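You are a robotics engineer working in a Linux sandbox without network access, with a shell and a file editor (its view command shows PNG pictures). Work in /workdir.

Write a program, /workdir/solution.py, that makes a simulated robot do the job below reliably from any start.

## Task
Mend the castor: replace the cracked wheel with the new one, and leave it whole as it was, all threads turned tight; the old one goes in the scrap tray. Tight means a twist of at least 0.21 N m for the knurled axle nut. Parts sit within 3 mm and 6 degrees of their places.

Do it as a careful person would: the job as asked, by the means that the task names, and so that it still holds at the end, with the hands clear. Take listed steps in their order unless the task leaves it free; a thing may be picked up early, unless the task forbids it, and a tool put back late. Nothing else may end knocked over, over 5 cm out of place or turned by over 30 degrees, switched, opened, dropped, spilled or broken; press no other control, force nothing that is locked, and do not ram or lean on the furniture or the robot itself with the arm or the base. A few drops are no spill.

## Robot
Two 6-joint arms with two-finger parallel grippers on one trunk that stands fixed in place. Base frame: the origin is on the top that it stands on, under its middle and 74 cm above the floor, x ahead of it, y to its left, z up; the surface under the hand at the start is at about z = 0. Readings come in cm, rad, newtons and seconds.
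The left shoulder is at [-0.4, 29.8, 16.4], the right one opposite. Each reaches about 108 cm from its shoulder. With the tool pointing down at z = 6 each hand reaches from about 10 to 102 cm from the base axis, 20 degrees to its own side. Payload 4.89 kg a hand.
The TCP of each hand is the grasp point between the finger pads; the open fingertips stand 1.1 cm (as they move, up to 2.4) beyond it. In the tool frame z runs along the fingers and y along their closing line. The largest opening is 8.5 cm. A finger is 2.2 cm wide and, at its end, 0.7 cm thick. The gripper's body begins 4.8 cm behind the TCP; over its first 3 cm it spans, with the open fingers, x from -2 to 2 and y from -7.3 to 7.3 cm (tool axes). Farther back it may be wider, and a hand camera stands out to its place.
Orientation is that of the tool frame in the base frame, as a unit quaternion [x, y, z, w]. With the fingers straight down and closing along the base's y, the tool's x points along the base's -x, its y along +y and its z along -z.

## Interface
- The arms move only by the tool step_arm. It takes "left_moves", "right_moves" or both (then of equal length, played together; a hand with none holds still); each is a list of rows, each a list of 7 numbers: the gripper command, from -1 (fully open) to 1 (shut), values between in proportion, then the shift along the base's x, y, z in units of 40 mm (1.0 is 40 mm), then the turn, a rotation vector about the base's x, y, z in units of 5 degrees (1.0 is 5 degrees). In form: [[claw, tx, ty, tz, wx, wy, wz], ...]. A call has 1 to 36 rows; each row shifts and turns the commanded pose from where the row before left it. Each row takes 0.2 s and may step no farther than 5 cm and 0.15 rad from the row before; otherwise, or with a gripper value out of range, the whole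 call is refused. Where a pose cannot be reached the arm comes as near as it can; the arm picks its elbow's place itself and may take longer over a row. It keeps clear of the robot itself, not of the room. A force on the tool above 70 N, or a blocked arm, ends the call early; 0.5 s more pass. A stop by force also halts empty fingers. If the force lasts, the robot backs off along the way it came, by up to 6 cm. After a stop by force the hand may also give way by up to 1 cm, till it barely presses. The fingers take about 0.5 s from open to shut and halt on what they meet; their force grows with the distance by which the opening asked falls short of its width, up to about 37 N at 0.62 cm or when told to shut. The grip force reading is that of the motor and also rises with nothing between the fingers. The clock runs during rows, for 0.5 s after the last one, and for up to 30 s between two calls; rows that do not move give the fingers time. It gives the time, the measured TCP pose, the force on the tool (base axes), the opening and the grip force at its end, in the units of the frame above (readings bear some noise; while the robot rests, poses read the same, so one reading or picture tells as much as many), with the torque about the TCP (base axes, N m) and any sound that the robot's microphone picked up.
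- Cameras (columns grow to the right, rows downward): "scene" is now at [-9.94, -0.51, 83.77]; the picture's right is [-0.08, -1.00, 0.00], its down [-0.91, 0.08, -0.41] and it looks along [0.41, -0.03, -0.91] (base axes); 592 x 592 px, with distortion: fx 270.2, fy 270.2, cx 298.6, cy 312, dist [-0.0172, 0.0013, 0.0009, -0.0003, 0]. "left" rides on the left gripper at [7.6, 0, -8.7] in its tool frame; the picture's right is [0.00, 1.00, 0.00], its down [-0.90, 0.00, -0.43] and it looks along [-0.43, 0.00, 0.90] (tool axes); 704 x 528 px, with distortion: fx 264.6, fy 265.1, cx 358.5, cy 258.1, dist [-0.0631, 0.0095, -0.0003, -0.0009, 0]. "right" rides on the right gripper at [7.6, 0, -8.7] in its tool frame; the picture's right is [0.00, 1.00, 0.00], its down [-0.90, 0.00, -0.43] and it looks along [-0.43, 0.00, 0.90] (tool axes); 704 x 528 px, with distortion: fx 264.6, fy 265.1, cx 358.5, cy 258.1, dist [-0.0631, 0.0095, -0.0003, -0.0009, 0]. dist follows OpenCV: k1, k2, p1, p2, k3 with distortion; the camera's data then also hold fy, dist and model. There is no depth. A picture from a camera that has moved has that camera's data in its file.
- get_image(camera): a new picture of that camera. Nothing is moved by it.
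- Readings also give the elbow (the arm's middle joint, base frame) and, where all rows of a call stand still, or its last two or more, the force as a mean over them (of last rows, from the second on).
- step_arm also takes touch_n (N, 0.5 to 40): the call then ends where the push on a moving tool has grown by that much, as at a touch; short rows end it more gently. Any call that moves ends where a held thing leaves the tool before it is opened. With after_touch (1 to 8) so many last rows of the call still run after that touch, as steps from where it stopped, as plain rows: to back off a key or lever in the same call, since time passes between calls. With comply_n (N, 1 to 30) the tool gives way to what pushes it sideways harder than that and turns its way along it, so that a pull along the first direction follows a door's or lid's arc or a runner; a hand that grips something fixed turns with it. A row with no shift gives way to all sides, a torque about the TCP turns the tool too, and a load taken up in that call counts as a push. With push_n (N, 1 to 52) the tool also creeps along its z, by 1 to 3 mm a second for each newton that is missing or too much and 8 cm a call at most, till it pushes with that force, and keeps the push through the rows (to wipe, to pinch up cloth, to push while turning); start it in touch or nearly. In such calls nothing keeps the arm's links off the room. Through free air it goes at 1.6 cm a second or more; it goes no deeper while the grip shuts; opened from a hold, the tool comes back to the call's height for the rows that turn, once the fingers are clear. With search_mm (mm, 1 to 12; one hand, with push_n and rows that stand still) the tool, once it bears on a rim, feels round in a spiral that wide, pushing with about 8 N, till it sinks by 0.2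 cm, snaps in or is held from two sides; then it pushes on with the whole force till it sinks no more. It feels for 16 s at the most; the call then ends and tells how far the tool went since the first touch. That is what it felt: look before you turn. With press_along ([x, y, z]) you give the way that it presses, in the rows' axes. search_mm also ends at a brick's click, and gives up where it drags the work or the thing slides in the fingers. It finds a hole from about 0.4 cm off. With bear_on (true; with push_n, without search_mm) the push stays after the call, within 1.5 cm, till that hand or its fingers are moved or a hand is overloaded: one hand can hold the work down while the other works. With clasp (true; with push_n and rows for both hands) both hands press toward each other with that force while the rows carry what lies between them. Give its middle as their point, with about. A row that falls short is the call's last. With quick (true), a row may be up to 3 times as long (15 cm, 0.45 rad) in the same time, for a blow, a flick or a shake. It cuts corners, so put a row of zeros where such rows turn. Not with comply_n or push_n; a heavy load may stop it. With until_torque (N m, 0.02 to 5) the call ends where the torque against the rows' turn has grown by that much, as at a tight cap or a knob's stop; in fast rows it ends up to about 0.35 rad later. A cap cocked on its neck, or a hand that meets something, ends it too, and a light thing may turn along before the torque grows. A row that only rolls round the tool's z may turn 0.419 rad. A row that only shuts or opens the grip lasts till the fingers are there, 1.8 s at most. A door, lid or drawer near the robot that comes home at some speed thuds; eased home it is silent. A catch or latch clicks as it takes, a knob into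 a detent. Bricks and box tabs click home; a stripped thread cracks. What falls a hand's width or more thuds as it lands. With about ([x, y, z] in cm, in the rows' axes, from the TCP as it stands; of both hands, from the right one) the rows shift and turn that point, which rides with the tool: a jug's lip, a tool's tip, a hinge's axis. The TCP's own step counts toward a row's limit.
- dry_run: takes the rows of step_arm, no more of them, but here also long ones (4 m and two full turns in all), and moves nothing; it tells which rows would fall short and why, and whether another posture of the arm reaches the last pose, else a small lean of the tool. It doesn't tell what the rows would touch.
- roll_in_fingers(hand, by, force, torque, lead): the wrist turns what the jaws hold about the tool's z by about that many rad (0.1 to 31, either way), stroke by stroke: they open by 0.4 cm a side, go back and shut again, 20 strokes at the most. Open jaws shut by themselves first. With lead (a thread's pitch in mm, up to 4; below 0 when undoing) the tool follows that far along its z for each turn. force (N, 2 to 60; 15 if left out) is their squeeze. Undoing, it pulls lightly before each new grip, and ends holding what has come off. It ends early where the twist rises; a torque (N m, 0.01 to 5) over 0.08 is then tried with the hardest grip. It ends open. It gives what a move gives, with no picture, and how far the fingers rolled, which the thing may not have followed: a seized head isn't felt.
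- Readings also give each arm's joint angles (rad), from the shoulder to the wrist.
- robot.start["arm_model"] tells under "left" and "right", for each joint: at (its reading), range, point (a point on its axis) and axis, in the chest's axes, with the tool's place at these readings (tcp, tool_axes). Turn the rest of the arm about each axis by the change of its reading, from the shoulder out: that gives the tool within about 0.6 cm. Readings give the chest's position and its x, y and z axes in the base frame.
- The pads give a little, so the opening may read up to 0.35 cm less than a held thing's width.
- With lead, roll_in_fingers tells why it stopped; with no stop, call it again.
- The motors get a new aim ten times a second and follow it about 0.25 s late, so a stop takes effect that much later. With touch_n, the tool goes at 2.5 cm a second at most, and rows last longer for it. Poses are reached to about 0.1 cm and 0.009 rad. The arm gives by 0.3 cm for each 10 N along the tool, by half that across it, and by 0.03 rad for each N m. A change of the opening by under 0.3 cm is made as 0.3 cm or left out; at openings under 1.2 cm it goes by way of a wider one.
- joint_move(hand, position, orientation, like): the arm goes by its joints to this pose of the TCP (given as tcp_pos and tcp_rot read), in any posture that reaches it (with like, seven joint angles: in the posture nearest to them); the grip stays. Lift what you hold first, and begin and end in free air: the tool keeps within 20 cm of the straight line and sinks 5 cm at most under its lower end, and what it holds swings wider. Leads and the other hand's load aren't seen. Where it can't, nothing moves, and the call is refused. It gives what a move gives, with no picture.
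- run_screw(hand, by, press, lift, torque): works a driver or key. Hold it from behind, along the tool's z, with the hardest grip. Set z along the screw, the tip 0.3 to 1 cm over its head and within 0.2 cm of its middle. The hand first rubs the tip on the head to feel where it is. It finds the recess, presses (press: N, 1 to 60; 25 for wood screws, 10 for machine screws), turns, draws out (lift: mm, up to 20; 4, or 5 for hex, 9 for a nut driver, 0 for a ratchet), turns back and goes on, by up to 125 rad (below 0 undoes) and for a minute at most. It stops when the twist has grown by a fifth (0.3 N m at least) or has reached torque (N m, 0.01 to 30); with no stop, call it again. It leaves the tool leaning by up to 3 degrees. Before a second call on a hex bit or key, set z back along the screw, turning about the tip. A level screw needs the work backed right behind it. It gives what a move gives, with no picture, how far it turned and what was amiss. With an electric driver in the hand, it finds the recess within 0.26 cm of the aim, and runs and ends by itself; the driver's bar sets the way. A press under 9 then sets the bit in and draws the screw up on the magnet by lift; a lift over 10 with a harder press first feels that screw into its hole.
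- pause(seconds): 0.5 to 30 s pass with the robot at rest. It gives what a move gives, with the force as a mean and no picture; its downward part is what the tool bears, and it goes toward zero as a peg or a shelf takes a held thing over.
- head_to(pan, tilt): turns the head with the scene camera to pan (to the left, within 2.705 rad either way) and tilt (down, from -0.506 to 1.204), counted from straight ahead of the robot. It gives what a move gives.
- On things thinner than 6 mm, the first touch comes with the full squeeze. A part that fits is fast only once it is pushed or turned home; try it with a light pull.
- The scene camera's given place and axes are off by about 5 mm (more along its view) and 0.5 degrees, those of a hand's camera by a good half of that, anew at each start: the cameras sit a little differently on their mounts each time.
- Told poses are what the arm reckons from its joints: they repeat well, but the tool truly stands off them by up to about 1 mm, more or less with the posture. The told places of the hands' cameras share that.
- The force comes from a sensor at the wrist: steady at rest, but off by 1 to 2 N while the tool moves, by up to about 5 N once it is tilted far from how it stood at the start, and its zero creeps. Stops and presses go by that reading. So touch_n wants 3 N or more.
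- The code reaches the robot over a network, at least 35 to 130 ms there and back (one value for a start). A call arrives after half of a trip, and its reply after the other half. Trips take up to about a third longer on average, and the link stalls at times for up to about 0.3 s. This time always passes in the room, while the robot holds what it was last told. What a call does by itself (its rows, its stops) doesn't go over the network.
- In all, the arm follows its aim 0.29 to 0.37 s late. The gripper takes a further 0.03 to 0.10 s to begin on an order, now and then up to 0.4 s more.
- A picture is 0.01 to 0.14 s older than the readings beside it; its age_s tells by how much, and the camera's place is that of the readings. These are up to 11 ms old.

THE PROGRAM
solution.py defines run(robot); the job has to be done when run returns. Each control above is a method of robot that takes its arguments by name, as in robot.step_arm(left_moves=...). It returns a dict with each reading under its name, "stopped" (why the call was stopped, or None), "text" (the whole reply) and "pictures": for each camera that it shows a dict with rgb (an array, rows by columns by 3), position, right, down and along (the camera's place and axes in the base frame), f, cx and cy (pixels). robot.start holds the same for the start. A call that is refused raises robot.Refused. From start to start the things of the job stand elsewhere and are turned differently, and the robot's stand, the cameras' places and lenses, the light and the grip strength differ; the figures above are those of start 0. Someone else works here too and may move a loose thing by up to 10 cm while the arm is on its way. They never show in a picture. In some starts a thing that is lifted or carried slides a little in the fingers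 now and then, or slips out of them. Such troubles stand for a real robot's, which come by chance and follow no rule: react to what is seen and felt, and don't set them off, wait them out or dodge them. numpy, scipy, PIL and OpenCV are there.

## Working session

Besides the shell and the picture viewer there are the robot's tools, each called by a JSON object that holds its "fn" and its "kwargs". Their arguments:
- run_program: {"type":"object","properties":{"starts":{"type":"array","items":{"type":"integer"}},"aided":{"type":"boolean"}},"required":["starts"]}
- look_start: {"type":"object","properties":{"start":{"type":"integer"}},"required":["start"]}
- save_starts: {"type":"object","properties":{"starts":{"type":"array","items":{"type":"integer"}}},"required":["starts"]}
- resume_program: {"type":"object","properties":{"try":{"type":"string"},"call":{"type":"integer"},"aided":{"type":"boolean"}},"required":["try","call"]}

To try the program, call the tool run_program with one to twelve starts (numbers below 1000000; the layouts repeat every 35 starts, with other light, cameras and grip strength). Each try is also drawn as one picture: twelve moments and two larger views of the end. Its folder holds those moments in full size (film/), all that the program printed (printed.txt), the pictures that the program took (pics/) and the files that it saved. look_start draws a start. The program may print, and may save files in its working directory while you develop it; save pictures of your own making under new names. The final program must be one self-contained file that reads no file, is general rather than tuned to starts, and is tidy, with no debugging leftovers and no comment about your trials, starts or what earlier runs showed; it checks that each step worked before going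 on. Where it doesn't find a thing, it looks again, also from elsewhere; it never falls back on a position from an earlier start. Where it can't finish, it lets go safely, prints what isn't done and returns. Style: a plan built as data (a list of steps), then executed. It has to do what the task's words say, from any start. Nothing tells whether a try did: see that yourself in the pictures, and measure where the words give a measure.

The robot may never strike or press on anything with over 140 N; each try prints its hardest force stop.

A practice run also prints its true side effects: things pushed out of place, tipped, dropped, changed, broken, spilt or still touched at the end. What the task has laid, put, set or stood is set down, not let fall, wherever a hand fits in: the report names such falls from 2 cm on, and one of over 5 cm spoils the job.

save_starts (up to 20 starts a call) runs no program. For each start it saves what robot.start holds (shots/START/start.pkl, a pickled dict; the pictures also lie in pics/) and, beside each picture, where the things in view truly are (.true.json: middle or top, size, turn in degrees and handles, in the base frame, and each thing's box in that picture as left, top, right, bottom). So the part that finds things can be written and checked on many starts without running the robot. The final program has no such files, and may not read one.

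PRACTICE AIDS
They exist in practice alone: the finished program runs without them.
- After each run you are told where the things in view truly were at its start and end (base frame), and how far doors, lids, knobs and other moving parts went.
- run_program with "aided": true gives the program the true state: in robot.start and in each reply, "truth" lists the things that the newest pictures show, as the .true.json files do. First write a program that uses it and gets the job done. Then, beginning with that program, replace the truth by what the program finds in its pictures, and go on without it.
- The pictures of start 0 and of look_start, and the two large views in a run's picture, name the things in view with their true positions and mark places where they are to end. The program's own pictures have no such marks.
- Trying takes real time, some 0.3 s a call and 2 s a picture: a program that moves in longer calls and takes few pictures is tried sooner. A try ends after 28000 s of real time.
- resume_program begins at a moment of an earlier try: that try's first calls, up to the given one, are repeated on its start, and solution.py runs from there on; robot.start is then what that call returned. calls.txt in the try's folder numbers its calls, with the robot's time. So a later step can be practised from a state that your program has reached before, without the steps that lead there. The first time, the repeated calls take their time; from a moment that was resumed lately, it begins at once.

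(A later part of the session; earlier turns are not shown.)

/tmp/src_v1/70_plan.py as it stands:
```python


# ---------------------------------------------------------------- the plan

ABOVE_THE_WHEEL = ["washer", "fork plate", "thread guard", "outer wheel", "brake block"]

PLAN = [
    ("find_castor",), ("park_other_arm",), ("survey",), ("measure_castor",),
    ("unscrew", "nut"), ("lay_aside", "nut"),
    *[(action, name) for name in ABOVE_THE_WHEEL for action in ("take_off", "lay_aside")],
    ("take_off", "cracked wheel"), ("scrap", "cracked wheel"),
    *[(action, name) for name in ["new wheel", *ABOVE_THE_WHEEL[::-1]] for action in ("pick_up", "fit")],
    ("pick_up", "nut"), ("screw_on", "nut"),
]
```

```bash
cd /workdir && cat src/40_table.py src/50_arm.py
```

```text
# ---------------------------------------------------------------- the table

class Table:
    """Where bare table has been seen, and where something unknown stands, which counts as tall."""

    TALL = 28.0

    def __init__(self):
        self.cells = np.moveaxis(np.mgrid[-15:100, -80:81, 0:1], 0, -1)[:, :, 0].astype(float)
        self.bare = np.zeros(self.cells.shape[:2], bool)
        self.covered = self.bare.copy()

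    def note(self, view, things):
        """Takes in a view; things are the (shape, pose) of what is known to be there."""
        cells = self.cells.reshape(-1, 3)
        seen = view.sees(cells, things).reshape(self.bare.shape)
        bare = view.likeness("table", self.cells) > 0.5
        self.bare |= seen & bare
        self.covered |= seen & ~bare

    def unknown(self, things):
        """The cells on which something other than the things stands."""
        cells = self.cells[ndimage.binary_opening(self.covered & ~self.bare, np.ones((3, 3)))][:, :2]
        return cells[spatial.cKDTree(surfaces(things)[:, :2]).query(cells)[0] > 2.5]

    def room(self, things, points):
        """How far points are from anything but bare table, and from anything that is high."""
        known, unknown = surfaces(things), self.unknown(things)
        holes = self.cells[ndimage.binary_opening(~self.bare, np.ones((2, 2)))]
        return [spatial.cKDTree(np.vstack([others[:, :2], unknown])).query(points[..., :2])[0]
                for others in (np.vstack([known, holes]), known[known[:, 2] > 5])]


def surfaces(things):
    return np.vstack([carry(where, shape.surface()) for shape, where in things])


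# ---------------------------------------------------------------- an arm

class Arm:
    FLIP = pose(turn=(0, np.pi, 0))
    WRIST_OFFSET = 13.3      # of the hand from the plane in which the arm folds
    ROLL_LIMIT = 2.9

    def __init__(self, robot, side):
        self.robot, self.side = robot, side
        self.sign = 1 if side == "left" else -1
        self.state = robot.start
        self.base = np.add(robot.start["arm_model"][side]["point"][0], robot.start["chest position"])[:2]
        self.mount = self.table_colour = None
        self.mount_correction = np.zeros(6)
        self.claw = -1.0
        self.aim = self.hand

    def reading(self, name):
        return np.array(self.state[f"{self.side}_{name}"], float)

    @property
    def hand(self):
        return pose(self.reading("tcp_pos"), Rotation.from_quat(self.reading("tcp_rot")).as_rotvec()) @ self.FLIP

    @property
    def opening(self):
        return float(self.reading("opening"))

    def rest(self, seconds=0.5):
        self.state = self.robot.pause(seconds=seconds)

    def look(self):
        """A view from the hand's camera, which is taken to be fixed to the hand."""
        self.rest()
        picture = self.robot.get_image(camera=self.side)["pictures"][self.side]
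        if self.mount is None:
            self.mount = inverse(self.hand) @ told_pose(picture)
        view = View(picture, self.hand @ self.mount, self.mount_correction, self.table_colour,
                    [(gripper_shape(self.opening), self.hand)])
        self.table_colour = view.table_colour
        return view

    def polar(self, hand):
        """A pose as the arm's heading, the reach, the height and the wrist's roll."""
        x, y = hand[:2, 3] - self.base
        reach = max(np.hypot(x, y), self.WRIST_OFFSET)
        heading = np.arctan2(y, x) + self.sign * np.arcsin(self.WRIST_OFFSET / reach)
        return np.array([heading, reach, hand[2, 3], wrap(yaw_of(hand) - heading)])

    def from_polar(self, heading, reach, z, roll):
        bearing = heading - self.sign * np.arcsin(self.WRIST_OFFSET / reach)
        return level(*(self.base + reach * np.array([np.cos(bearing), np.sin(bearing)])), z, heading + roll)

    def rolled(self, hand, roll):
        """The same place with the wrist at this roll."""
        return level(*hand[:3, 3], self.polar(hand)[0] + np.clip(roll, -self.ROLL_LIMIT, self.ROLL_LIMIT))

    def arc(self, start, goal, count=10):
        """Poses that lead round the arm's base and keep the wrist within its range."""
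        first, last = self.polar(start), self.polar(goal)
        return [self.from_polar(*between) for between in np.linspace(first, last, count + 1)[1:-1]] + [goal]

    def rows(self, poses, step=4.0, turn=0.14):
        rows, here = [], self.aim
        for there in poses:
            shift, spin = (there - here)[:3, 3], turn_of(there @ inverse(here))
            count = int(max(np.linalg.norm(shift) / step, np.linalg.norm(spin) / turn)) + 1
            rows += [[self.claw, *(shift / 4 / count).tolist(), *(np.degrees(spin) / 5 / count).tolist()]] * count
            here = there
        return rows

    def play(self, rows, goal, **options):
        """Runs rows that lead to the goal; tells whether the touch or twist that options ask for ended them."""
        for first in range(0, len(rows), 36):
            self.state = self.robot.step_arm(**{f"{self.side}_moves": rows[first:first + 36]}, **options)
            why = self.state["stopped"]
            if why:
                way = (goal - self.aim)[:3, 3]
                share = (self.hand - self.aim)[:3, 3] @ way / max(way @ way, 1e-9)
                self.aim = level(*(share * way)) @ self.aim if "row's line" in why else self.hand
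                if options and "asked" in why:
                    return True
                raise Trouble(why)
        self.aim = goal
        return False

    def move(self, *poses):
        for way in (poses, poses[-1:]):
            self.play(self.rows(way), way[-1])
            if np.linalg.norm((self.hand - self.aim)[:3, 3]) < 0.5:
                return
            self.aim = self.hand
        raise Trouble("the arm fell short of its aim")

    def go_to_height(self, z):
        self.move(at_height(self.aim, z))

    def feel(self, goal, step=0.2, force=4.0):
        """Moves slowly; tells whether the hand touched something on the way."""
        return self.play(self.rows([goal], step), goal, touch_n=force)

    def feel_to_height(self, z, step=0.2, force=4.0):
        return self.feel(at_height(self.aim, z), step, force)

    def settle(self, goal):
        """Comes down to a pose in stages, and makes up for their mean error in the last."""
        errors = []
        for above in (0.9, 0.6, 0.3):
            self.move(raised(goal, above))
            error = inverse(self.aim) @ self.hand
            errors.append([error[:3, 3], turn_of(error)])
        self.aim = self.aim @ pose(*0.75 * np.mean(errors, axis=0))
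        self.move(goal)

    def roll(self, angle, per_row=0.4, **options):
        count = int(abs(angle) / per_row) + 1
        spin = np.degrees(self.aim[:3, 2] * angle / count) / 5
        return self.play([[self.claw, 0.0, 0.0, 0.0, *spin.tolist()]] * count,
                         self.aim @ level(0, 0, 0, angle), **options)

    def jaws(self, opening):
        self.claw = float(np.clip(1 - opening / 4.25, -1, 1))
        self.play([[self.claw] + [0.0] * 6] * 2, self.aim)

    def reaches(self, poses):
        rows = self.rows(poses, step=60, turn=1.5)
        return "every row is in reach" in self.robot.dry_run(**{f"{self.side}_moves": rows})["text"]
```

```bash
cd /workdir && cat src/60_job.py
```

```text
# ---------------------------------------------------------------- the job

CRUISE = 18.0            # TCP height at which a held part clears the castor
HIGH = 32.0              # TCP height at which the hand clears everything on the table
AXLE_TIP = 11.65
PITCH = 0.125
STROKE = 5.2             # turn of the wrist between two grips on the nut
TIGHT = 0.34             # N m, well over what the task asks for
PLAY = 1.3               # how much wider than a part the jaws open for it
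AGREEMENT = 0.35         # share of a shape's edges that a picture must bear out
FAINT = 0.25             # the same where the shape's place is known beforehand

# Shifts and turns with which a part is tried when it catches on the axle or on a pin.
NUDGES = [(0, 0, 0), (-0.08, 0, 0), (0.08, 0, 0), (0, 0.08, 0), (0, -0.08, 0), (-0.16, 0, 0), (0.16, 0, 0),
          (0, 0, 0.015), (0, 0, -0.015), (-0.28, 0, 0), (0.28, 0, 0)]


class Job:
    def __init__(self, robot):
        self.robot = robot
        self.arms = {side: Arm(robot, side) for side in ("left", "right")}
        self.arm = None
        self.table = Table()
        self.parts = make_parts()
        self.tray = Part("scrap tray", tray_shape(), is_round=False, place="table")
        self.castor = None
        self.first_views, self.bad_places = [], []
        self.held = self.in_hand = None

    # ------------------------------------------------------------ what is where

    def seat(self, part):
        return raised(self.castor, part.seat)

    def place_castor(self, where):
        self.castor = where
        for part in self.parts.values():
            if part.place == "seat":
                part.where = self.seat(part)

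    def things(self, but=None):
        """Shape and pose of all that is known to stand on the table."""
        return [(MAST, np.eye(4)), (FRAME, self.castor)] + [
            (thing.shape, thing.where) for thing in [self.tray, *self.parts.values()]
            if thing is not but and thing.where is not None and thing.place not in ("hand", "lost")]

    def whole_castor(self):
        return castor_shape([part for part in self.parts.values() if part.place == "seat"])

    def overview(self):
        picture = self.robot.get_image(camera="scene")["pictures"]["scene"]
        return View(picture, told_pose(picture), np.zeros(6))

    def look(self):
        view = self.arm.look()
        if self.held:
            view.blockers.append((self.held.shape.padded(0.3), self.arm.hand @ self.in_hand))
        return view

    def refine(self, thing, view, guess):
        """Fits a thing that lies level to a view: its pose, and how well they agree."""
        spread = (0.5, 0.5, 1e-6 if thing.is_round else 0.1)
        return align(thing.shape, [view], lambda v: guess @ level(v[0], v[1], 0, v[2]), spread,
                     24 if thing is self.tray else 12, self.things(but=thing))

    def locate(self, thing, view, radius=16.0):
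        """Looks for a thing on the table, within radius of its last place; None if the view doesn't show it."""
        middle, others = self.castor if thing.where is None else thing.where, self.things(but=thing)
        step = np.clip(thing.shape.points[:, 1].max() / 5, 0.3, 0.6)
        guesses = [guess for _, guess in search(thing.shape, [view], middle[:2, 3], radius,
                                                turns(1 if thing.is_round else 48), step, count=4)]
        best, best_merit = None, 0.0
        for guess in guesses + ([] if thing.where is None else [thing.where]):
            if all(distance(guess, where) > 3 for _, where in others):
                where, share = self.refine(thing, view, guess)
                colours = colour_fit(thing.shape, [view], where, others)
                merit = share * colours - 0.002 * distance(where, middle)
                if share > AGREEMENT and colours > 0.75 and merit > best_merit:
                    best, best_merit = where, merit
        return best

    def lookouts(self, thing):
        """Goes from one high place to the next, the nearest to a thing's last place first; gives their views."""
        last = self.castor if thing.where is None else thing.where
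        spots = [self.arm.from_polar(self.arm.polar(self.castor)[0] + aside, reach, HIGH, roll)
                 for aside, reach, roll in ((0, 35, 0), (0.7, 46, 0), (-0.7, 46, 0), (0, 35, 1.6), (0, 35, -1.6),
                                            (-0.7, 46, 2.8), (0.7, 46, 2.8), (0, 35, 2.8))]
        for spot in sorted(spots, key=lambda spot: distance(spot, last)):
            if self.arm.reaches(self.route(spot)):
                self.travel(spot)
                yield self.look()

    def hunt(self, thing):
        """Searches the whole table for a thing that stands on it."""
        for view in self.lookouts(thing):
            where = self.locate(thing, view, radius=60.0)
            if where is not None:
                thing.where = where
                return self.table.note(view, self.things())
        raise Trouble(f"the {thing.name} is nowhere to be seen")

    def shows_on_seat(self, part, views):
        others, spread = self.things(but=part), (0.05, 0.05, 0.05, 1e-6 if part.is_round else 0.01)
        where, share = align(part.shape, views, lambda v: self.seat(part) @ level(*v), spread, 0, others)
        return (share * colour_fit(part.shape, views, where, others, surroundings=False) > 0.3
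                and abs(where[2, 3] - part.seat) < 0.25)

    def inspect(self, part, middle):
        """Looks from three sides for a part that lies anyhow near a place; tells whether it is there."""
        views = []
        rolls = sorted((-2.1, 0, 2.1), key=lambda roll: roll * -self.arm.polar(self.arm.aim)[3])
        for roll in rolls:
            over = [self.arm.rolled(at_height(middle, z), roll) for z in (CRUISE, HIGH)]
            over += [self.arm.rolled(at_height(self.castor, HIGH), roll)]
            self.travel(self.best_pose(over, self.arm.opening, wanted=1.0))
            views.append(self.look())
        if self.shows_on_seat(part, views):
            part.place, part.where = "seat", self.seat(part)
            return True
        on_axle = [at_height(self.castor, z) for z in np.arange(part.seat, AXLE_TIP, 0.3)]
        where = find_fallen(part, views, resting_spots(middle, 14.0, self.things()), self.things(), on_axle)
        if where is None:
            return False
        upright, flat = tilt_of(where) < 0.15, level(*where[:3, 3], yaw_of(where))
        if upright and distance(where, self.castor) < 0.4:
            part.place, part.where = "axle", level(*self.castor[:2, 3], max(where[2, 3], part.seat), yaw_of(where))
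        elif upright and where[2, 3] < 0.2:
            part.place, part.where = "table", at_height(flat, 0)
        else:
            part.place, part.where = "astray", flat if tilt_of(where) < 0.08 else where
        return True

    def find(self, part):
        """Finds a part that has fallen, or isn't where it was."""
        self.arm.jaws(8.5)
        if self.inspect(part, part.where):
            return
        for view in self.lookouts(part):
            rough = find_fallen(part, [view], resting_spots(part.where, 45.0, []), self.things())
            if rough is not None and self.inspect(part, rough):
                return
        raise Trouble(f"the {part.name} is nowhere to be seen")

    # ------------------------------------------------------------ moving about

    def gap(self, hands, opening, but=None):
        """How near the hand comes to anything at these poses."""
        points = np.vstack([carry(hand, hand_points(round(opening, 1))) for hand in hands])
        unknown = spatial.cKDTree(self.table.unknown(self.things()))
        return min(unknown.query(points[points[:, 2] < Table.TALL, :2], distance_upper_bound=5)[0].min(initial=5),
                   *(shape.gap(carry(inverse(where), points)) for shape, where in self.things(but)))

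    def route(self, goal):
        """Up, across and down to a pose; across at the lowest height that is clear."""
        start = self.arm.aim
        count = int(distance(start, goal) / 4 + abs(self.arm.polar(goal)[3] - self.arm.polar(start)[3]) / 0.4) + 1
        for height in (CRUISE, HIGH):
            ends = [at_height(end, max(end[2, 3], height)) for end in (start, goal)]
            arc = self.arm.arc(*ends, count)
            if count == 1 or self.gap(arc[:-1], self.arm.opening) > 1.5:
                break
        return [ends[0], *arc, goal]

    def travel(self, goal):
        up, *arc, down = self.route(goal)
        if up[2, 3] > self.arm.hand[2, 3] + 0.5:
            self.arm.move(up)
        self.arm.move(*arc)
        if down[2, 3] < self.arm.hand[2, 3] - 0.5:
            self.arm.move(down)

    def best_pose(self, poses, opening, but=None, wanted=2.5):
        """The first of the hand's poses that it reaches and that leaves it the wanted room, else the roomiest."""
        tight, barred = [], []

        def in_reach(hand):
            if len(barred) > 15 or any(alike(hand, other) for other in barred):
                return False
            if self.arm.reaches(self.route(hand)):
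                return True
            barred.append(hand)
            return False

        for hand in poses:
            way_in = [hand @ level(0, 0, back) for back in (4, 2, 0)]
            way_in[:0] = [at_height(way_in[0], z) for z in np.arange(CRUISE, way_in[0][2, 3], -3.0)]
            gap = self.gap(way_in, opening, but)
            if gap >= wanted and in_reach(hand):
                return hand
            if 0 < gap < wanted:
                tight.append((gap, hand))
        for _, hand in sorted(tight, key=lambda entry: -entry[0]):
            if in_reach(hand):
                return hand
        raise Trouble("no pose with room for the hand is in reach")

    def yaws_at(self, place):
        """All the hand's yaws at a place, the nearest to the castor's first."""
        rolls = np.linspace(-2.8, 2.8, 29)
        plain = self.arm.polar(level(*place, yaw_of(self.castor)))[3]
        return [yaw_of(self.arm.rolled(level(*place), roll)) for roll in rolls[np.abs(rolls - plain).argsort()]]

    # ------------------------------------------------------------ getting ready

    def find_castor(self):
        """Finds the castor roughly, and with it the arm that is to work."""
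        pan, tilt = self.robot.start["head pan, tilt"]
        self.first_views = [arm.look() for arm in self.arms.values()]
        for aside in (0.0, 0.4, -0.4):
            if aside:
                self.robot.head_to(pan=pan + aside, tilt=tilt - 0.1)
            self.first_views.append(self.overview())
            found = search(self.whole_castor(), self.first_views[-1:], (35, 0), 60, turns(48), step=0.6)
            if found and found[0][0] > 0.55:
                self.place_castor(found[0][1])
                self.arm = self.arms["left" if self.castor[1, 3] > 0 else "right"]
                return
        raise Trouble("the castor is nowhere to be seen")

    def park_other_arm(self):
        arm = next(arm for arm in self.arms.values() if arm is not self.arm)
        lifted, heading = raised(arm.aim, 6), -arm.sign * 0.8
        arm.move(lifted, *arm.arc(lifted, arm.from_polar(heading, 32, 60, 0)),
                 arm.from_polar(heading, 45, 92, 0) @ leaning(-np.pi / 2))

    def survey(self):
        """Looks over the table from above the castor."""
        lifted = at_height(self.arm.aim, max(self.arm.aim[2, 3], HIGH + 2))
        self.arm.move(lifted, *self.arm.arc(lifted, at_height(self.castor, HIGH)))
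        view, whole = self.look(), self.whole_castor()
        found = search(whole, [view], self.castor[:2, 3], 8, turns(96), step=0.3)
        if not found:
            raise Trouble("the hand's camera doesn't show the castor")
        self.place_castor(align(whole, [view], lambda v: found[0][1] @ level(v[0], v[1], 0, v[2]), (1, 1, 0.1))[0])
        loose = (self.tray, self.parts["new wheel"])
        for thing in loose:
            thing.where = self.locate(thing, view, radius=55.0)
        for seen in [*self.first_views, view, self.overview()]:
            self.table.note(seen, self.things())
        for thing in loose:
            if thing.where is None:
                self.hunt(thing)

    def measure_castor(self):
        """Fits the castor's place and the camera's mount together to views from four sides."""
        views = []
        for roll in (2.34, 0.78, -0.78, -2.34):
            self.travel(self.arm.rolled(at_height(self.castor, CRUISE), roll))
            views.append(self.look())
        rough, mount = raised(self.castor, AXLE_TIP), self.arm.mount_correction

        def placing(values):
            mount[:] = values[:6]
            return rough @ pose((*values[6:8], 0), values[8:]) @ level(0, 0, -AXLE_TIP)

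        fitted, share = align(self.whole_castor(), views, placing,
                              [0.3] * 3 + [0.008] * 3 + [0.5, 0.5, 0.004, 0.004, 0.05], span=18)
        if share < 0.45:
            raise Trouble("the close views of the castor don't agree")
        self.place_castor(level(*carry(fitted, AXLE_TIP * UP)[:2], 0, yaw_of(fitted)))

    # ------------------------------------------------------------ holding a part

    def jaws_fit(self, part):
        return -0.45 < self.arm.opening - part.width < 0.25

    def grip(self, part):
        self.arm.jaws(0)
        if not self.jaws_fit(part):
            self.arm.jaws(part.width + PLAY)
            part.place = "lost"
            raise Trouble(f"the jaws didn't shut on the {part.name}")
        self.held, part.place = part, "hand"
        self.in_hand = inverse(self.arm.hand) @ part.where
        if part.is_round:
            axis = self.in_hand[:3, 2]
            self.in_hand[:3, :3] = leaning(np.arctan2(axis[0], axis[2]))[:3, :3]

    def let_go(self, place, where):
        part, self.held = self.held, None
        part.place, part.where = place, where
        self.arm.jaws(part.width + PLAY)

    def check_hold(self):
        """Measures how the part lies in the hand; its height and tilt change only if it has plainly slid."""
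        part, view, last = self.held, self.arm.look(), self.arm.hand @ self.in_hand
        twist = 1e-6 if part.is_round else 0.03

        def fitted(swing, sink, tilt):
            guess = last @ part.pinch @ leaning(swing) @ inverse(part.pinch)
            return align(part.shape, [view], about(guess, part.pinch), (0.3, 0.3, sink, tilt, tilt, twist), span=18)

        still, fits = fitted(0, 1e-6, 1e-6), [fitted(0, 0.4, 0.02)]
        if fits[0][1] < 0.5:
            fits += [fitted(swing, 0.4, 0.04) for swing in (0.15, -0.15, 0.35, -0.35, 0.6, -0.6)]
        where, share = max(fits, key=lambda fit: fit[1] ** 2 * len(outline(view, part.shape, fit[0])[0]))
        slide = inverse(last @ part.pinch) @ where @ part.pinch
        if share < still[1] + 0.17 or (abs(slide[2, 3]) < 0.22 and tilt_of(slide) < 0.035):
            where, share = still
< truncated 38 characters >aws_fit(part):
            raise Trouble(f"the {part.name} isn't seen in the hand")
        self.in_hand = inverse(self.arm.hand) @ where

    def holds_square(self):
        """Whether the part lies in the hand well enough to go on the axle."""
        off = self.in_hand @ self.held.grip
        return tilt_of(off) < 0.07 and abs(np.sin(yaw_of(off))) < 0.2 and (np.abs(off[:3, 3]) < (0.8, 0.8, 0.45)).all()

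    def hand_for(self, where):
        """The hand's pose that brings the held part to this pose, or as near to level as the hand can lean."""
        axis = self.in_hand[:3, 2]
        lean = -np.arctan2(axis[0], axis[2])
        if self.held.two_sided and lean < -1.4:
            lean += np.pi
        yaw = yaw_of(where) - (0 if self.held.is_round else yaw_of(leaning(lean) @ self.in_hand))
        turned = level(0, 0, 0, yaw) @ leaning(np.clip(lean, -0.4, 0.8) if abs(lean) > 0.07 else 0)
        points = carry(turned @ self.in_hand, self.held.shape.surface())
        origin = carry(turned, self.in_hand[:3, 3])
        if abs(lean) > 0.07:
            origin[2] = points[:, 2].min()
        return level(*(where[:3, 3] - origin)) @ turned

    def lower_round(self, part, hand):
        """Lowers the open fingers round a part; for a thin one, until they feel what it lies on."""
        if part.bite < 0.15:
            touched = self.arm.feel(self.arm.aim @ level(0, 0, (inverse(self.arm.aim) @ hand)[2, 3] - 0.4), step=0.1)
            too_high = self.arm.hand[2, 3] - hand[2, 3]
            self.arm.move(raised(self.arm.aim, 0.2 if touched else 0.0))
        else:
            self.arm.feel(self.arm.aim @ level(0, 0, (inverse(self.arm.aim) @ hand)[2, 3]), step=0.3)
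            too_high = self.arm.hand[2, 3] - hand[2, 3]
        if too_high > 0.3:
            part.place = "lost"
            raise Trouble(f"the fingers met something above the {part.name}")

    def reach_round(self, part, yaw):
        """Brings the open fingers round a part that is on the axle."""
        hand = level(*(part.where @ part.grip)[:3, 3], yaw)
        self.arm.jaws(part.width + PLAY)
        self.travel(at_height(hand, CRUISE))
        self.arm.settle(at_height(hand, max(hand[2, 3] + part.height - part.bite, AXLE_TIP) + 0.5))
        self.lower_round(part, hand)

    def take_off(self, part):
        self.reach_round(part, yaw_of(part.where) + (self.arm.sign * np.pi / 2 if part.bite < 0.15 else 0))
        self.grip(part)
        self.draw_off()

    def draw_off(self):
        if self.arm.feel_to_height(AXLE_TIP + 0.8 + self.held.grip[2, 3], step=0.5, force=15):
            raise Trouble(f"the {self.held.name} sticks on the axle")
        self.arm.go_to_height(CRUISE)
        self.check_hold()

    def grips(self, part, yaws, leans):
        """The hand's poses that pinch a part where it lies, with the lower fingertip corner just clear."""
        pinch = (part.where @ part.pinch)[:3, 3]
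        depth = (part.height - part.bite) / 2
        for lean, yaw in itertools.product(leans, yaws):
            inward = np.clip(0.5 * depth / max(abs(np.sin(lean)), 1e-6), 0.5, 1.1)
            upward = (depth - inward * abs(np.sin(lean))) / np.cos(lean)
            yield (level(*pinch, yaw) @ leaning(lean)
                   @ level(np.sign(lean) * (inward - 1.1), 0, fingertip(part.width) - upward))

    def best_grip(self, part):
        """An upright grip if there is room for one, else a leaning one."""
        if part.is_round and tilt_of(part.where) < 0.08:
            yaws = self.yaws_at(part.where[:3, 3])
        else:
            x, y = part.where[:2, 2] if part.is_round else part.where[:2, 1] @ ((0, -1), (1, 0))
            yaws = [yaw for yaw in np.arctan2(y, x) + turns(2)
                    if abs(self.arm.polar(level(*part.where[:3, 3], yaw))[3]) < Arm.ROLL_LIMIT]
        for leans, wanted in (((0,), 1.5), ((0.2, -0.2, 0.4, -0.4, 0.6, 0.8), 0.4)):
            try:
                return self.best_pose(self.grips(part, yaws, leans), part.width + PLAY, part, wanted)
            except Trouble:
                continue
        raise Trouble(f"the hand can't get at the {part.name}")

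    def look_again(self, part):
        """Measures a part on the table anew; gives how it has moved."""
        view = self.look()
        where = self.locate(part, view)
        if where is None:
            part.place = "lost"
            raise Trouble(f"the {part.name} isn't where it was")
        moved, part.where = where @ inverse(part.where), where
        self.table.note(view, self.things())
        return moved

    def pick_up(self, part):
        self.arm.jaws(part.width + PLAY)
        hand = self.best_grip(part)
        self.travel(at_height(hand @ level(0, 0, 4), CRUISE))
        for back in (4, part.height - part.bite + 1.1):
            if part.place == "table":
                before, hand = hand, self.look_again(part) @ hand
                if distance(hand, before) > 1.0:
                    raise Trouble(f"the {part.name} has moved")
            self.arm.move(hand @ level(0, 0, back))
        self.arm.settle(hand @ level(0, 0, part.height - part.bite + 0.5))
        self.lower_round(part, hand)
        self.grip(part)
        if self.arm.feel(self.arm.aim @ level(0, 0, 3), step=0.5, force=12):
            raise Trouble(f"the {part.name} is caught")
        self.arm.go_to_height(CRUISE)
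        self.check_hold()

    def take(self, part):
        """Gets a part into the hand from wherever it is."""
        if part.place == "lost":
            self.find(part)
        if part.place in ("seat", "axle"):
            (self.unscrew if part.name == "nut" else self.take_off)(part)
        elif part.place != "hand":
            self.pick_up(part)

    def take_square(self, part):
        """Takes a part; one that lies askew in the hand is put down and taken afresh."""
        for _ in range(3):
            self.take(part)
            if self.holds_square():
                return
            self.put_on_table(part)
        raise Trouble(f"the {part.name} doesn't come to lie square in the hand")

    # ------------------------------------------------------------ putting a part somewhere

    def set_down(self, where, place):
        """Lowers the held part until it stands, lets go of it and sees that it lies there."""
        hand, part = self.hand_for(where), self.held
        self.arm.move(raised(hand, 5.5))
        touched = (self.arm.feel_to_height(hand[2, 3] + 0.8, step=0.5)
                   or self.arm.feel_to_height(hand[2, 3] - 1.0, step=0.15))
        if not touched or self.arm.hand[2, 3] - hand[2, 3] > 0.9:
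            raise Trouble(f"the {part.name} didn't come to stand where it should")
        self.let_go("lost", where)
        self.arm.go_to_height(CRUISE)
        where, share = self.refine(part, self.look(), where)
        if share < 0.5:
            raise Trouble(f"the {part.name} isn't seen where it was put")
        part.place, part.where = place, where

    def free_places(self, part):
        """Poses for a part on bare table with room round them, the handiest first."""
        grips = self.table.cells[::2, ::2].reshape(-1, 3)
        reach = np.hypot(*(grips[:, :2] - self.arm.base).T)
        grips = grips[(reach > 29) & (reach < 68) & (grips[:, 0] > 14)]
        turned = level(0, 0, 0, yaw_of(self.castor)) @ level(-part.grip_x, 0, 0)
        footprint = np.vstack([np.zeros(3), carry(turned, part.shape.points[::8])])
        clear, from_high = self.table.room(self.things(), grips[:, None] + footprint)
        cost = np.hypot(*(grips[:, :2] - self.castor[:2, 3]).T)
        cost += 6 * np.maximum(5.5 - clear.min(axis=1), 0) + 6 * np.maximum(14 - from_high[:, 0], 0)
        usable = (clear.min(axis=1) > 3) & (from_high[:, 0] > 11)
        return [level(*grip) @ turned for grip in grips[usable][cost[usable].argsort()]]

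    def is_bare(self, view, part, where):
        around = np.mgrid[-2:2.1:1, -2:2.1:1, 0:1].reshape(3, -1).T
        points = (carry(where, part.shape.points[::8] * (1, 1, 0))[:, None] + around).reshape(-1, 3)
        points = points[view.sees(points, self.things())]
        return (view.likeness("table", points) < 0.3).sum() <= 0.01 * len(points)

    def put_on_table(self, part):
        first = len(self.bad_places)
        for where in self.free_places(part):
            if len(self.bad_places) > first + 10:
                break
            if any(distance(where, other) < 6 for other in self.bad_places):
                continue
            self.bad_places.append(where)
            hand = self.hand_for(where)
            if self.gap([raised(hand, 1.0)], part.width + PLAY) > 0.5 and self.arm.reaches(self.route(hand)):
                self.travel(at_height(hand, CRUISE))
                self.check_hold()
                if self.is_bare(self.look(), part, where):
                    self.set_down(where, "table")
                    return self.bad_places.clear()
        raise Trouble(f"there is no free place for the {part.name}")

    def lay_aside(self, part):
        if part.place == "lost":
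            self.find(part)
        if part.place != "table":
            self.take(part)
            self.put_on_table(part)

    def scrap(self, part):
        self.take_square(part)
        spots = [(self.tray.where @ level(x, y, 0.4) @ part.grip)[:3, 3]
                 for x, y in itertools.product((0, -1.3, 1.3), repeat=2)]
        hand = self.best_pose([level(*spot, yaw) for spot in spots for yaw in self.yaws_at(spot)[:21:3]],
                              part.width + PLAY, wanted=1.5)
        self.travel(at_height(hand, CRUISE))
        self.check_hold()
        where = self.locate(self.tray, self.look())
        if where is None:
            self.hunt(self.tray)
            raise Trouble("the scrap tray wasn't where it had been")
        moved, self.tray.where = (where - self.tray.where)[:2, 3], where
        if np.hypot(*moved) > 1.5:
            raise Trouble("the scrap tray has moved")
        self.set_down(level(*(hand[:2, 3] + moved), 0.4, yaw_of(hand)), "tray")

    def thread_on(self, part, depth, yaw):
        """Brings the held part over the axle and lowers it until its foot is at this height."""
        goal = level(*self.castor[:2, 3], depth, yaw)
        self.travel(at_height(self.hand_for(goal), CRUISE))
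        self.check_hold()
        if not self.holds_square():
            raise Trouble(f"the {part.name} has slid in the fingers")
        self.arm.settle(raised(self.hand_for(goal), AXLE_TIP + 0.5 - depth))
        for x, y, turn in NUDGES:
            hand = self.hand_for(goal @ level(x, y, 0, turn))
            self.arm.move(at_height(hand, self.arm.aim[2, 3]))
            if not self.arm.feel_to_height(hand[2, 3] - 0.7, force=6):
                break
            if self.arm.hand[2, 3] - hand[2, 3] < 0.35:
                return
            self.arm.move(raised(self.arm.aim, 0.4))
        raise Trouble(f"the {part.name} didn't go down the axle")

    def leave_on_seat(self, part):
        self.let_go("lost", self.seat(part))
        self.arm.go_to_height(CRUISE)
        if not self.shows_on_seat(part, [self.look()]):
            raise Trouble(f"the {part.name} isn't seen on its seat")
        part.place = "seat"

    def fit(self, part):
        if part.place == "lost":
            self.find(part)
        if part.place != "seat":
            self.take_square(part)
            self.thread_on(part, part.seat, yaw_of(self.castor))
            self.leave_on_seat(part)

    # ------------------------------------------------------------ the thread

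    def turn_nut(self, nut, angle, **options):
        """One stroke, in which the hand gives way to the nut's travel; tells whether the twist ended it."""
        travel = angle / (2 * np.pi) * PITCH
        self.arm.move(raised(self.arm.aim, travel / 2))
        seated = self.arm.roll(angle, **options)
        if not seated:
            self.arm.move(raised(self.arm.aim, travel / 2))
            nut.where = raised(nut.where, travel)
        return seated

    def nut_is_loose(self):
        """A light pull, which a nut on its thread doesn't follow."""
        before = self.arm.aim
        if not self.arm.feel(raised(before, 0.7), step=0.1, force=5):
            return True
        self.arm.move(before)
        return False

    def regrip(self, nut, roll):
        self.let_go("axle", nut.where)
        self.arm.roll(roll - self.arm.polar(self.arm.aim)[3])
        self.grip(nut)

    def unscrew(self, nut):
        self.reach_round(nut, yaw_of(self.arm.rolled(self.castor, -STROKE / 2)))
        self.grip(nut)
        for _ in range(12):
            self.turn_nut(nut, STROKE)
            if self.nut_is_loose():
                return self.draw_off()
            self.regrip(nut, -STROKE / 2)
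        raise Trouble("the nut doesn't come off")

    def screw_on(self, nut):
        """Starts the nut on its thread and runs it half way down."""
        self.take_square(nut)
        self.thread_on(nut, AXLE_TIP - 0.2, yaw_of(self.arm.rolled(self.castor, STROKE / 2)))
        nut.where = at_height(self.castor, AXLE_TIP - 0.2)
        self.arm.move(raised(self.arm.aim, -0.1))
        self.turn_nut(nut, -STROKE, until_torque=0.15)
        if self.nut_is_loose():
            raise Trouble("the nut didn't take the thread")
        for _ in range(3):
            self.regrip(nut, STROKE / 2)
            self.turn_nut(nut, -STROKE, until_torque=0.15)
        self.let_go("axle", nut.where)

    def tighten(self, nut):
        if nut.place == "lost":
            self.find(nut)
        self.reach_round(nut, yaw_of(self.arm.rolled(self.castor, STROKE / 2)))
        self.grip(nut)
        for _ in range(9):
            seated = self.turn_nut(nut, -STROKE, per_row=0.1, until_torque=0.12)
            self.regrip(nut, 1.0 if seated else STROKE / 2)
            if seated:
                break
        twists = [self.arm.reading("torque")[2]]
        while len(twists) < 30 and twists[-1] < TIGHT:
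            self.arm.roll(-0.03)
            twists.append(self.arm.reading("torque")[2])
        self.leave_on_seat(nut)
        if max(twists) < 0.75 * TIGHT:
            raise Trouble("the nut doesn't get tight")

    # ------------------------------------------------------------ ends, good or bad

    def recover(self):
        """After trouble: sees whether the part is still in the hand, and lifts the hand clear."""
        self.arm.rest()
        self.arm.aim = start = self.arm.hand
        if self.held and not self.jaws_fit(self.held):
            self.held.place, self.held.where, self.held = "lost", start @ self.in_hand, None
        if start[2, 3] < CRUISE - 1 and self.arm.feel_to_height(CRUISE, step=0.5, force=12) and self.held:
            self.arm.move(start)
            self.let_go("lost", start @ self.in_hand)
            self.arm.go_to_height(CRUISE)

    def withdraw(self):
        if self.held:
            self.put_on_table(self.held)
        self.arm.go_to_height(HIGH)
```

```bash
cd /workdir && cat src/70_plan.py; cat dev/none.py; cat dev/harness.py 2>/dev/null; ls dev; cat dev/ed.py; cat dev/util.py
```

```text
# ---------------------------------------------------------------- the plan

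@dataclass
class Step:
    words: str
    action: Callable
    part: str = None


ABOVE_THE_WHEEL = ["washer", "fork plate", "thread guard", "outer wheel", "brake block"]

PLAN = [
    Step("find the castor", Job.find_castor),
    Step("park the other arm", Job.park_other_arm),
    Step("find the new wheel and the scrap tray", Job.survey),
    Step("measure the castor", Job.measure_castor),
    *[Step(f"take off the {name}", Job.lay_aside, name) for name in ["nut", *ABOVE_THE_WHEEL]],
    Step("put the cracked wheel in the scrap tray", Job.scrap, "cracked wheel"),
    *[Step(f"fit the {name}", Job.fit, name) for name in ["new wheel", *ABOVE_THE_WHEEL[::-1]]],
    Step("screw on the nut", Job.screw_on, "nut"),
    Step("tighten the nut", Job.tighten, "nut"),
    Step("lift the hand clear", Job.withdraw),
]

TRIES = 8


def carry_out(job, step):
    """Tries a step until it works; tells whether it did."""
    for attempt in range(TRIES):
        try:
            if attempt and job.arm:
                job.recover()
            step.action(job, *([job.parts[step.part]] if step.part else []))
            return True
        except (Trouble, job.robot.Refused) as trouble:
            print(f"Trouble in the step '{step.words}': {trouble}")
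    return False


def run(robot):
    job = Job(robot)
    for index, step in enumerate(PLAN):
        if not carry_out(job, step):
            if job.arm:
                carry_out(job, Step("let go safely", lambda job: (job.recover(), job.withdraw())))
            print("Not done:", "; ".join(step.words for step in PLAN[index:]))
            return
    print("The castor is mended.")



# ================================================================ dev harness
import pickle, time, traceback, os, builtins
np.set_printoptions(precision=3, suppress=True, linewidth=220)
_LOG=[]
def log(*a):
    if not _LOG: _LOG.append(open('log.txt','w'))
    builtins.print(*a,file=_LOG[0],flush=True)
def print(*a):
    log('>>>',*a); builtins.print(' '.join(map(str,a))[:130])
class Spy:
    """Logs each call."""
    def __init__(s, robot): s.r=robot; s.start=robot.start; s.n=0; s.Refused=robot.Refused; s.side='right'; s.shots=[]; s.tag=''; s.last=robot.start; s.truth={}
    def __getattr__(s, name):
        if name.startswith('__'): raise AttributeError(name)
        f=getattr(s.r,name)
        def call(**kw):
            s.n+=1
            L=f(**kw)
            for k in kw:
                if k.endswith('_moves'): s.side=k[:-6]
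            h=s.side
            for t in L.get('truth') or []: s.truth[t['name']]=t
            if name=='get_image':
                c=kw['camera']; pic=dict(L['pictures'][c]); hh=c if c!='scene' else h
                pic['rgb']=np.asarray(pic['rgb'])[:,:,:3].astype(np.uint8)
                s.shots.append(dict(tag=f'{s.n} {s.tag}',cam=c,pic=pic,p=s.last[hh+'_tcp_pos'],q=s.last[hh+'_tcp_rot'],opening=s.last[hh+'_opening'],truth=L.get('truth')))
                log(f'  #{s.n} image {c} (shot {len(s.shots)-1})')
            elif name=='dry_run':
                if 'every row is in reach' not in L['text']: log(f'  #{s.n} dry',L['text'][:200].replace('\n',' '))
            else:
                s.last=L
                T=pose(L[h+'_tcp_pos'],Rotation.from_quat(L[h+'_tcp_rot']).as_rotvec())@Arm.FLIP
                extra=[l[:150] for l in L['text'].split('\n') if l and not l.startswith(('stops so','stopped','t:','left','right','chest','head','truth'))]
                opts={k:v for k,v in kw.items() if not k.endswith('_moves')}
                if name!='pause': log(f"  #{s.n} t{L['t']:.0f} {h[0]}{len(kw.get(h+'_moves',[]))}",opts or '',L[h+'_tcp_pos'],f'y{yaw_of(T):.3f} t{tilt_of(T):.3f} F',L[h+'_ft_force'],'Tz',L[h+'_torque'][2],'o',L[h+'_opening'],(L['stopped'] or '').split('): ')[-1][:40],extra or '')
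            return L
        return call
_align=align
def align(shape,views,placing,spread,*a,**k):
    first=placing(np.zeros(len(spread))); w,q=_align(shape,views,placing,spread,*a,**k); d=inverse(first)@w
    log('     align',w[:3,3],f'yaw {yaw_of(w):.3f} tilt {tilt_of(w):.3f} agree {q:.2f} change',d[:3,3],turn_of(d))
    return w,q
_search=search
def search(*a,**k):
    f=_search(*a,**k); log('     search',[(round(m,2),np.round(w[:2,3],1).tolist()) for m,w in f]); return f
_colour_fit=colour_fit
def colour_fit(*a,**k):
    f=_colour_fit(*a,**k); log(f'     colours {f:.2f}'); return f
def freeze(o,seen):
    if isinstance(o,Spy): return ('robot',)
    if type(o).__name__ in ('Job','Arm','Table','Part','Shape'):
        if id(o) in seen: return ('ref',id(o))
        seen[id(o)]=1
        return ('obj',id(o),type(o).__name__,{k:freeze(v,seen) for k,v in o.__dict__.items() if k not in('first_views','state')})
    if isinstance(o,dict): return ('dict',{k:freeze(v,seen) for k,v in o.items()})
    if isinstance(o,list): return ('list',[freeze(v,seen) for v in o])
    if isinstance(o,tuple): return ('tuple',[freeze(v,seen) for v in o])
    return ('raw',o.copy() if isinstance(o,np.ndarray) else o)
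def thaw(f,spy,seen):
    k=f[0]
    if k=='robot': return spy
    if k=='ref': return seen[f[1]]
    if k=='obj':
        o=object.__new__(globals()[f[2]]); seen[f[1]]=o
        for a,v in f[3].items(): o.__dict__[a]=thaw(v,spy,seen)
        if f[2]=='Arm': o.state=spy.start
        if f[2]=='Job':
            for n,p in make_parts().items():
                p.place,p.where=o.parts[n].place,o.parts[n].where
                o.parts[n].__dict__.update(p.__dict__)
        return o
    if k=='dict': return {a:thaw(v,spy,seen) for a,v in f[1].items()}
    if k=='list': return [thaw(v,spy,seen) for v in f[1]]
    if k=='tuple': return tuple(thaw(v,spy,seen) for v in f[1])
    return f[1]
def tr(spy,*names):
    for n,t in spy.truth.items():
        if any(k in n for k in names): log('     TRUTH',n,t.get('centre') or t.get('top'),'yaw',t.get('yaw'),'tilt',t.get('tilt'),t.get('foot_top_z'))
STATES={}; CUR=[0]
def mark(job,what):
    spy=job.robot; log('STATE',what,'after call',spy.n); STATES[spy.n]=(CUR[0],what,freeze(job,{}))
def wrap_method(name,before=None,after=None):
    f=getattr(Job,name)
    def g(job,*a,**k):
        if before: before(job,*a)
        try: return f(job,*a,**k)
        finally:
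            if after: after(job,*a)
    setattr(Job,name,g)
def _held(job,*a):
    if job.held: off=job.in_hand@job.held.grip; log('     in hand',off[:3,3],turn_of(off)); tr(job.robot,job.held.name)
def _found(job,part,*a):
    tr(job.robot,part.name); t=[t for n,t in job.robot.truth.items() if part.name in n]
    print('inspect',part.name,part.place,np.round(carry(part.where,(0,0,part.height/2)),1),f'{np.degrees(tilt_of(part.where)):.0f}','true',t and (t[0]['centre'],t[0]['tilt']))
wrap_method('check_hold',after=_held); wrap_method('leave_on_seat',after=lambda j,p,*a:tr(j.robot,p.name))
wrap_method('recover',before=lambda j:mark(j,'recover')); wrap_method('inspect',before=lambda j,*a:mark(j,'inspect'),after=_found)
_carry_out=carry_out
def carry_out(job,step):
    if step in PLAN: CUR[0]=PLAN.index(step)
    job.robot.tag=step.words; mark(job,f'STEP {CUR[0]} {step.words}')
    return _carry_out(job,step)
def resumed(robot,run,call):
    import glob
    spy=Spy(robot); i,what,f=pickle.load(open(glob.glob(f'/workdir/runs/{run}/states.pkl')[0],'rb'))[call]
    job=thaw(f,spy,{}); spy.side=job.arm.side; spy.n=call
    job.arm.rest()
    for a in job.arms.values(): a.state=job.arm.state
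    return spy,job,i,what
def dump(spy):
    pickle.dump(spy.shots,open('shots.pkl','wb')); pickle.dump(STATES,open('states.pkl','wb'))
_run=run
def run(robot):
    spy=Spy(robot)
    try: _run(spy)
    except Exception: log(traceback.format_exc()); builtins.print(traceback.format_exc()[-500:])
    finally: dump(spy)
def go_on(robot,run,call,upto=99,prepare=None):
    spy,job,i,what=resumed(robot,run,call)
    for k in ('bad_places',): job.__dict__.setdefault(k,[])
    for p in job.parts.values():
        if p.place=='axle' and abs(p.where[2,3]-p.seat)<0.05: p.place='seat'
    try:
        if prepare: prepare(job)
        for step in PLAN[i:upto+1]:
            if not carry_out(job,step): print('FAILED',step.words); break
        tr(spy,'')
    except Exception: log(traceback.format_exc()); builtins.print(traceback.format_exc()[-500:])
    finally: dump(spy)
base.py
col1.py
crop.py
d1.py
d2.py
d3.py
d4.py
d5.py
d6.py
d7.py
d8.py
d9.py
e1.py
e2.py
e3.py
e4.py
e5.py
ed.py
harness.py
m1.py
m2.py
m3.py
m4.py
main1.py
none.py
ortho.py
r.py
refine.py
sheet.py
t_scene.py
util.py
x1.py
x2.py
import re
def sub(path,old,new,count=1):
    path='/workdir/src/'+[f for f in sorted(__import__('os').listdir('/workdir/src')) if f.startswith(path)][0]
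    s=open(path).read(); assert s.count(old)>=1,(path,old); open(path,'w').write(s.replace(old,new) if count==0 else s.replace(old,new,count))
def method(path,name,new):
    path='/workdir/src/'+[f for f in sorted(__import__('os').listdir('/workdir/src')) if f.startswith(path)][0]
    s=open(path).read(); a=s.index(f'\n    def {name}(')+1
    m=re.search(r'\n\n(    def |    # ---|    @|\n|$)',s[a:]); b=a+m.start() if m else len(s.rstrip('\n'))
    open(path,'w').write(s[:a]+new.strip('\n')+s[b:] if new else s[:a]+s[b+2:])
def function(path,name,new):
    path='/workdir/src/'+[f for f in sorted(__import__('os').listdir('/workdir/src')) if f.startswith(path)][0]
    s=open(path).read(); a=s.index(f'\ndef {name}(')+1
    m=re.search(r'\n\n\n',s[a:]); b=a+m.start() if m else len(s.rstrip('\n'))
    open(path,'w').write(s[:a]+new.strip('\n')+s[b:] if new else s[:a]+s[b+3:])
import pickle,glob,sys,json,time
import numpy as np, cv2
from scipy.spatial.transform import Rotation
def load_src(upto='90'):
    g=sys.modules[__name__].__dict__
    exec(compile(''.join(open(f).read() for f in sorted(glob.glob('/workdir/src/*.py')) if f.split('/')[-1][:2]<upto),'src','exec'),g); return g
load_src()
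np.set_printoptions(precision=3,suppress=True,linewidth=220)
def shots(run): return pickle.load(open(glob.glob(f'/workdir/runs/{run}/shots.pkl')[0],'rb'))
def hand_of(s): return pose(s["p"],Rotation.from_quat(s["q"]).as_rotvec())@Arm.FLIP
def mkview(s,arm=None,colour=None,mount=None,corr=None):
    if s.get('cam')=='scene': return View(s['pic'],told_pose(s['pic']),np.zeros(6))
    T=hand_of(s)
    if arm is not None: mount,corr,colour=arm.mount,arm.mount_correction,arm.table_colour
    v=View(s['pic'],told_pose(s['pic']) if mount is None else T@mount,np.zeros(6) if corr is None else corr,colour,[(gripper_shape(s['opening']),T)]); v.tool=T
    return v
def job_of(run,call=None):
    g=sys.modules[__name__].__dict__; src=open('/workdir/dev/harness.py').read()
    exec(src[src.index('def thaw'):src.index('def tr(')],g)
    st=pickle.load(open(glob.glob(f'/workdir/runs/{run}/states.pkl')[0],'rb'))
    class S: start={}
    return thaw(st[max(st) if call is None else call][-1],S,{})
def rectify(v,where,xs,ys,z,res=40,grid=True):
    X,Y=np.meshgrid(np.arange(xs[0],xs[1],1/res),np.arange(ys[1],ys[0],-1/res))
    px=v.project(carry(where,np.stack([X,Y,X*0+z],-1))).astype(np.float32)
    im=np.clip(cv2.remap(v.rgb,px,None,cv2.INTER_CUBIC),0,255).astype(np.uint8)
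    if grid:
        for x in range(int(np.ceil(xs[0])),int(xs[1])+1):
            c=int((x-xs[0])*res); im[::4,min(c,im.shape[1]-1)]=(255,0,255); cv2.putText(im,str(x),(c+2,12),0,0.45,(255,255,0),1)
        for y in range(int(np.ceil(ys[0])),int(ys[1])+1):
            r=int((ys[1]-y)*res); im[min(r,im.shape[0]-1),::4]=(255,0,255); cv2.putText(im,str(y),(2,r-2),0,0.45,(255,255,0),1)
    return im
def overlay(v,shape,where,size=400,tag='',blockers=(),pad=12):
    _,px,_=outline(v,shape,where,blockers); al=v.project(carry(where,shape.points)); al=al[v.inside(al)]
    if not len(al): al=np.array([[0,0],[700,500.]])
    c=(al.min(0)+al.max(0))/2; h=(al.max(0)-al.min(0)).max()/2+pad; k=size/(2*h)
    M=np.array([[k,0,-k*(c[0]-h)],[0,k,-k*(c[1]-h)]]); im=np.clip(cv2.warpAffine(v.rgb,M,(size,size),flags=cv2.INTER_CUBIC),0,255).astype(np.uint8)
    for p in (px-c+h)*k: cv2.circle(im,(int(p[0]*16),int(p[1]*16)),14,(255,0,255),-1,cv2.LINE_AA,4)
    cv2.putText(im,tag,(3,14),0,0.5,(255,255,0),1); return im
def tile(ims,out='/tmp/a.png',W=2000):
    w=max(i.shape[1] for i in ims);h=max(i.shape[0] for i in ims); cols=min(len(ims),max(1,W//w)); M=np.zeros((-(-len(ims)//cols)*h,cols*w,3),np.uint8)
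    for k,i in enumerate(ims): M[(k//cols)*h:(k//cols)*h+i.shape[0],(k%cols)*w:(k%cols)*w+i.shape[1]]=i
    cv2.imwrite(out,M[:,:,::-1])
```

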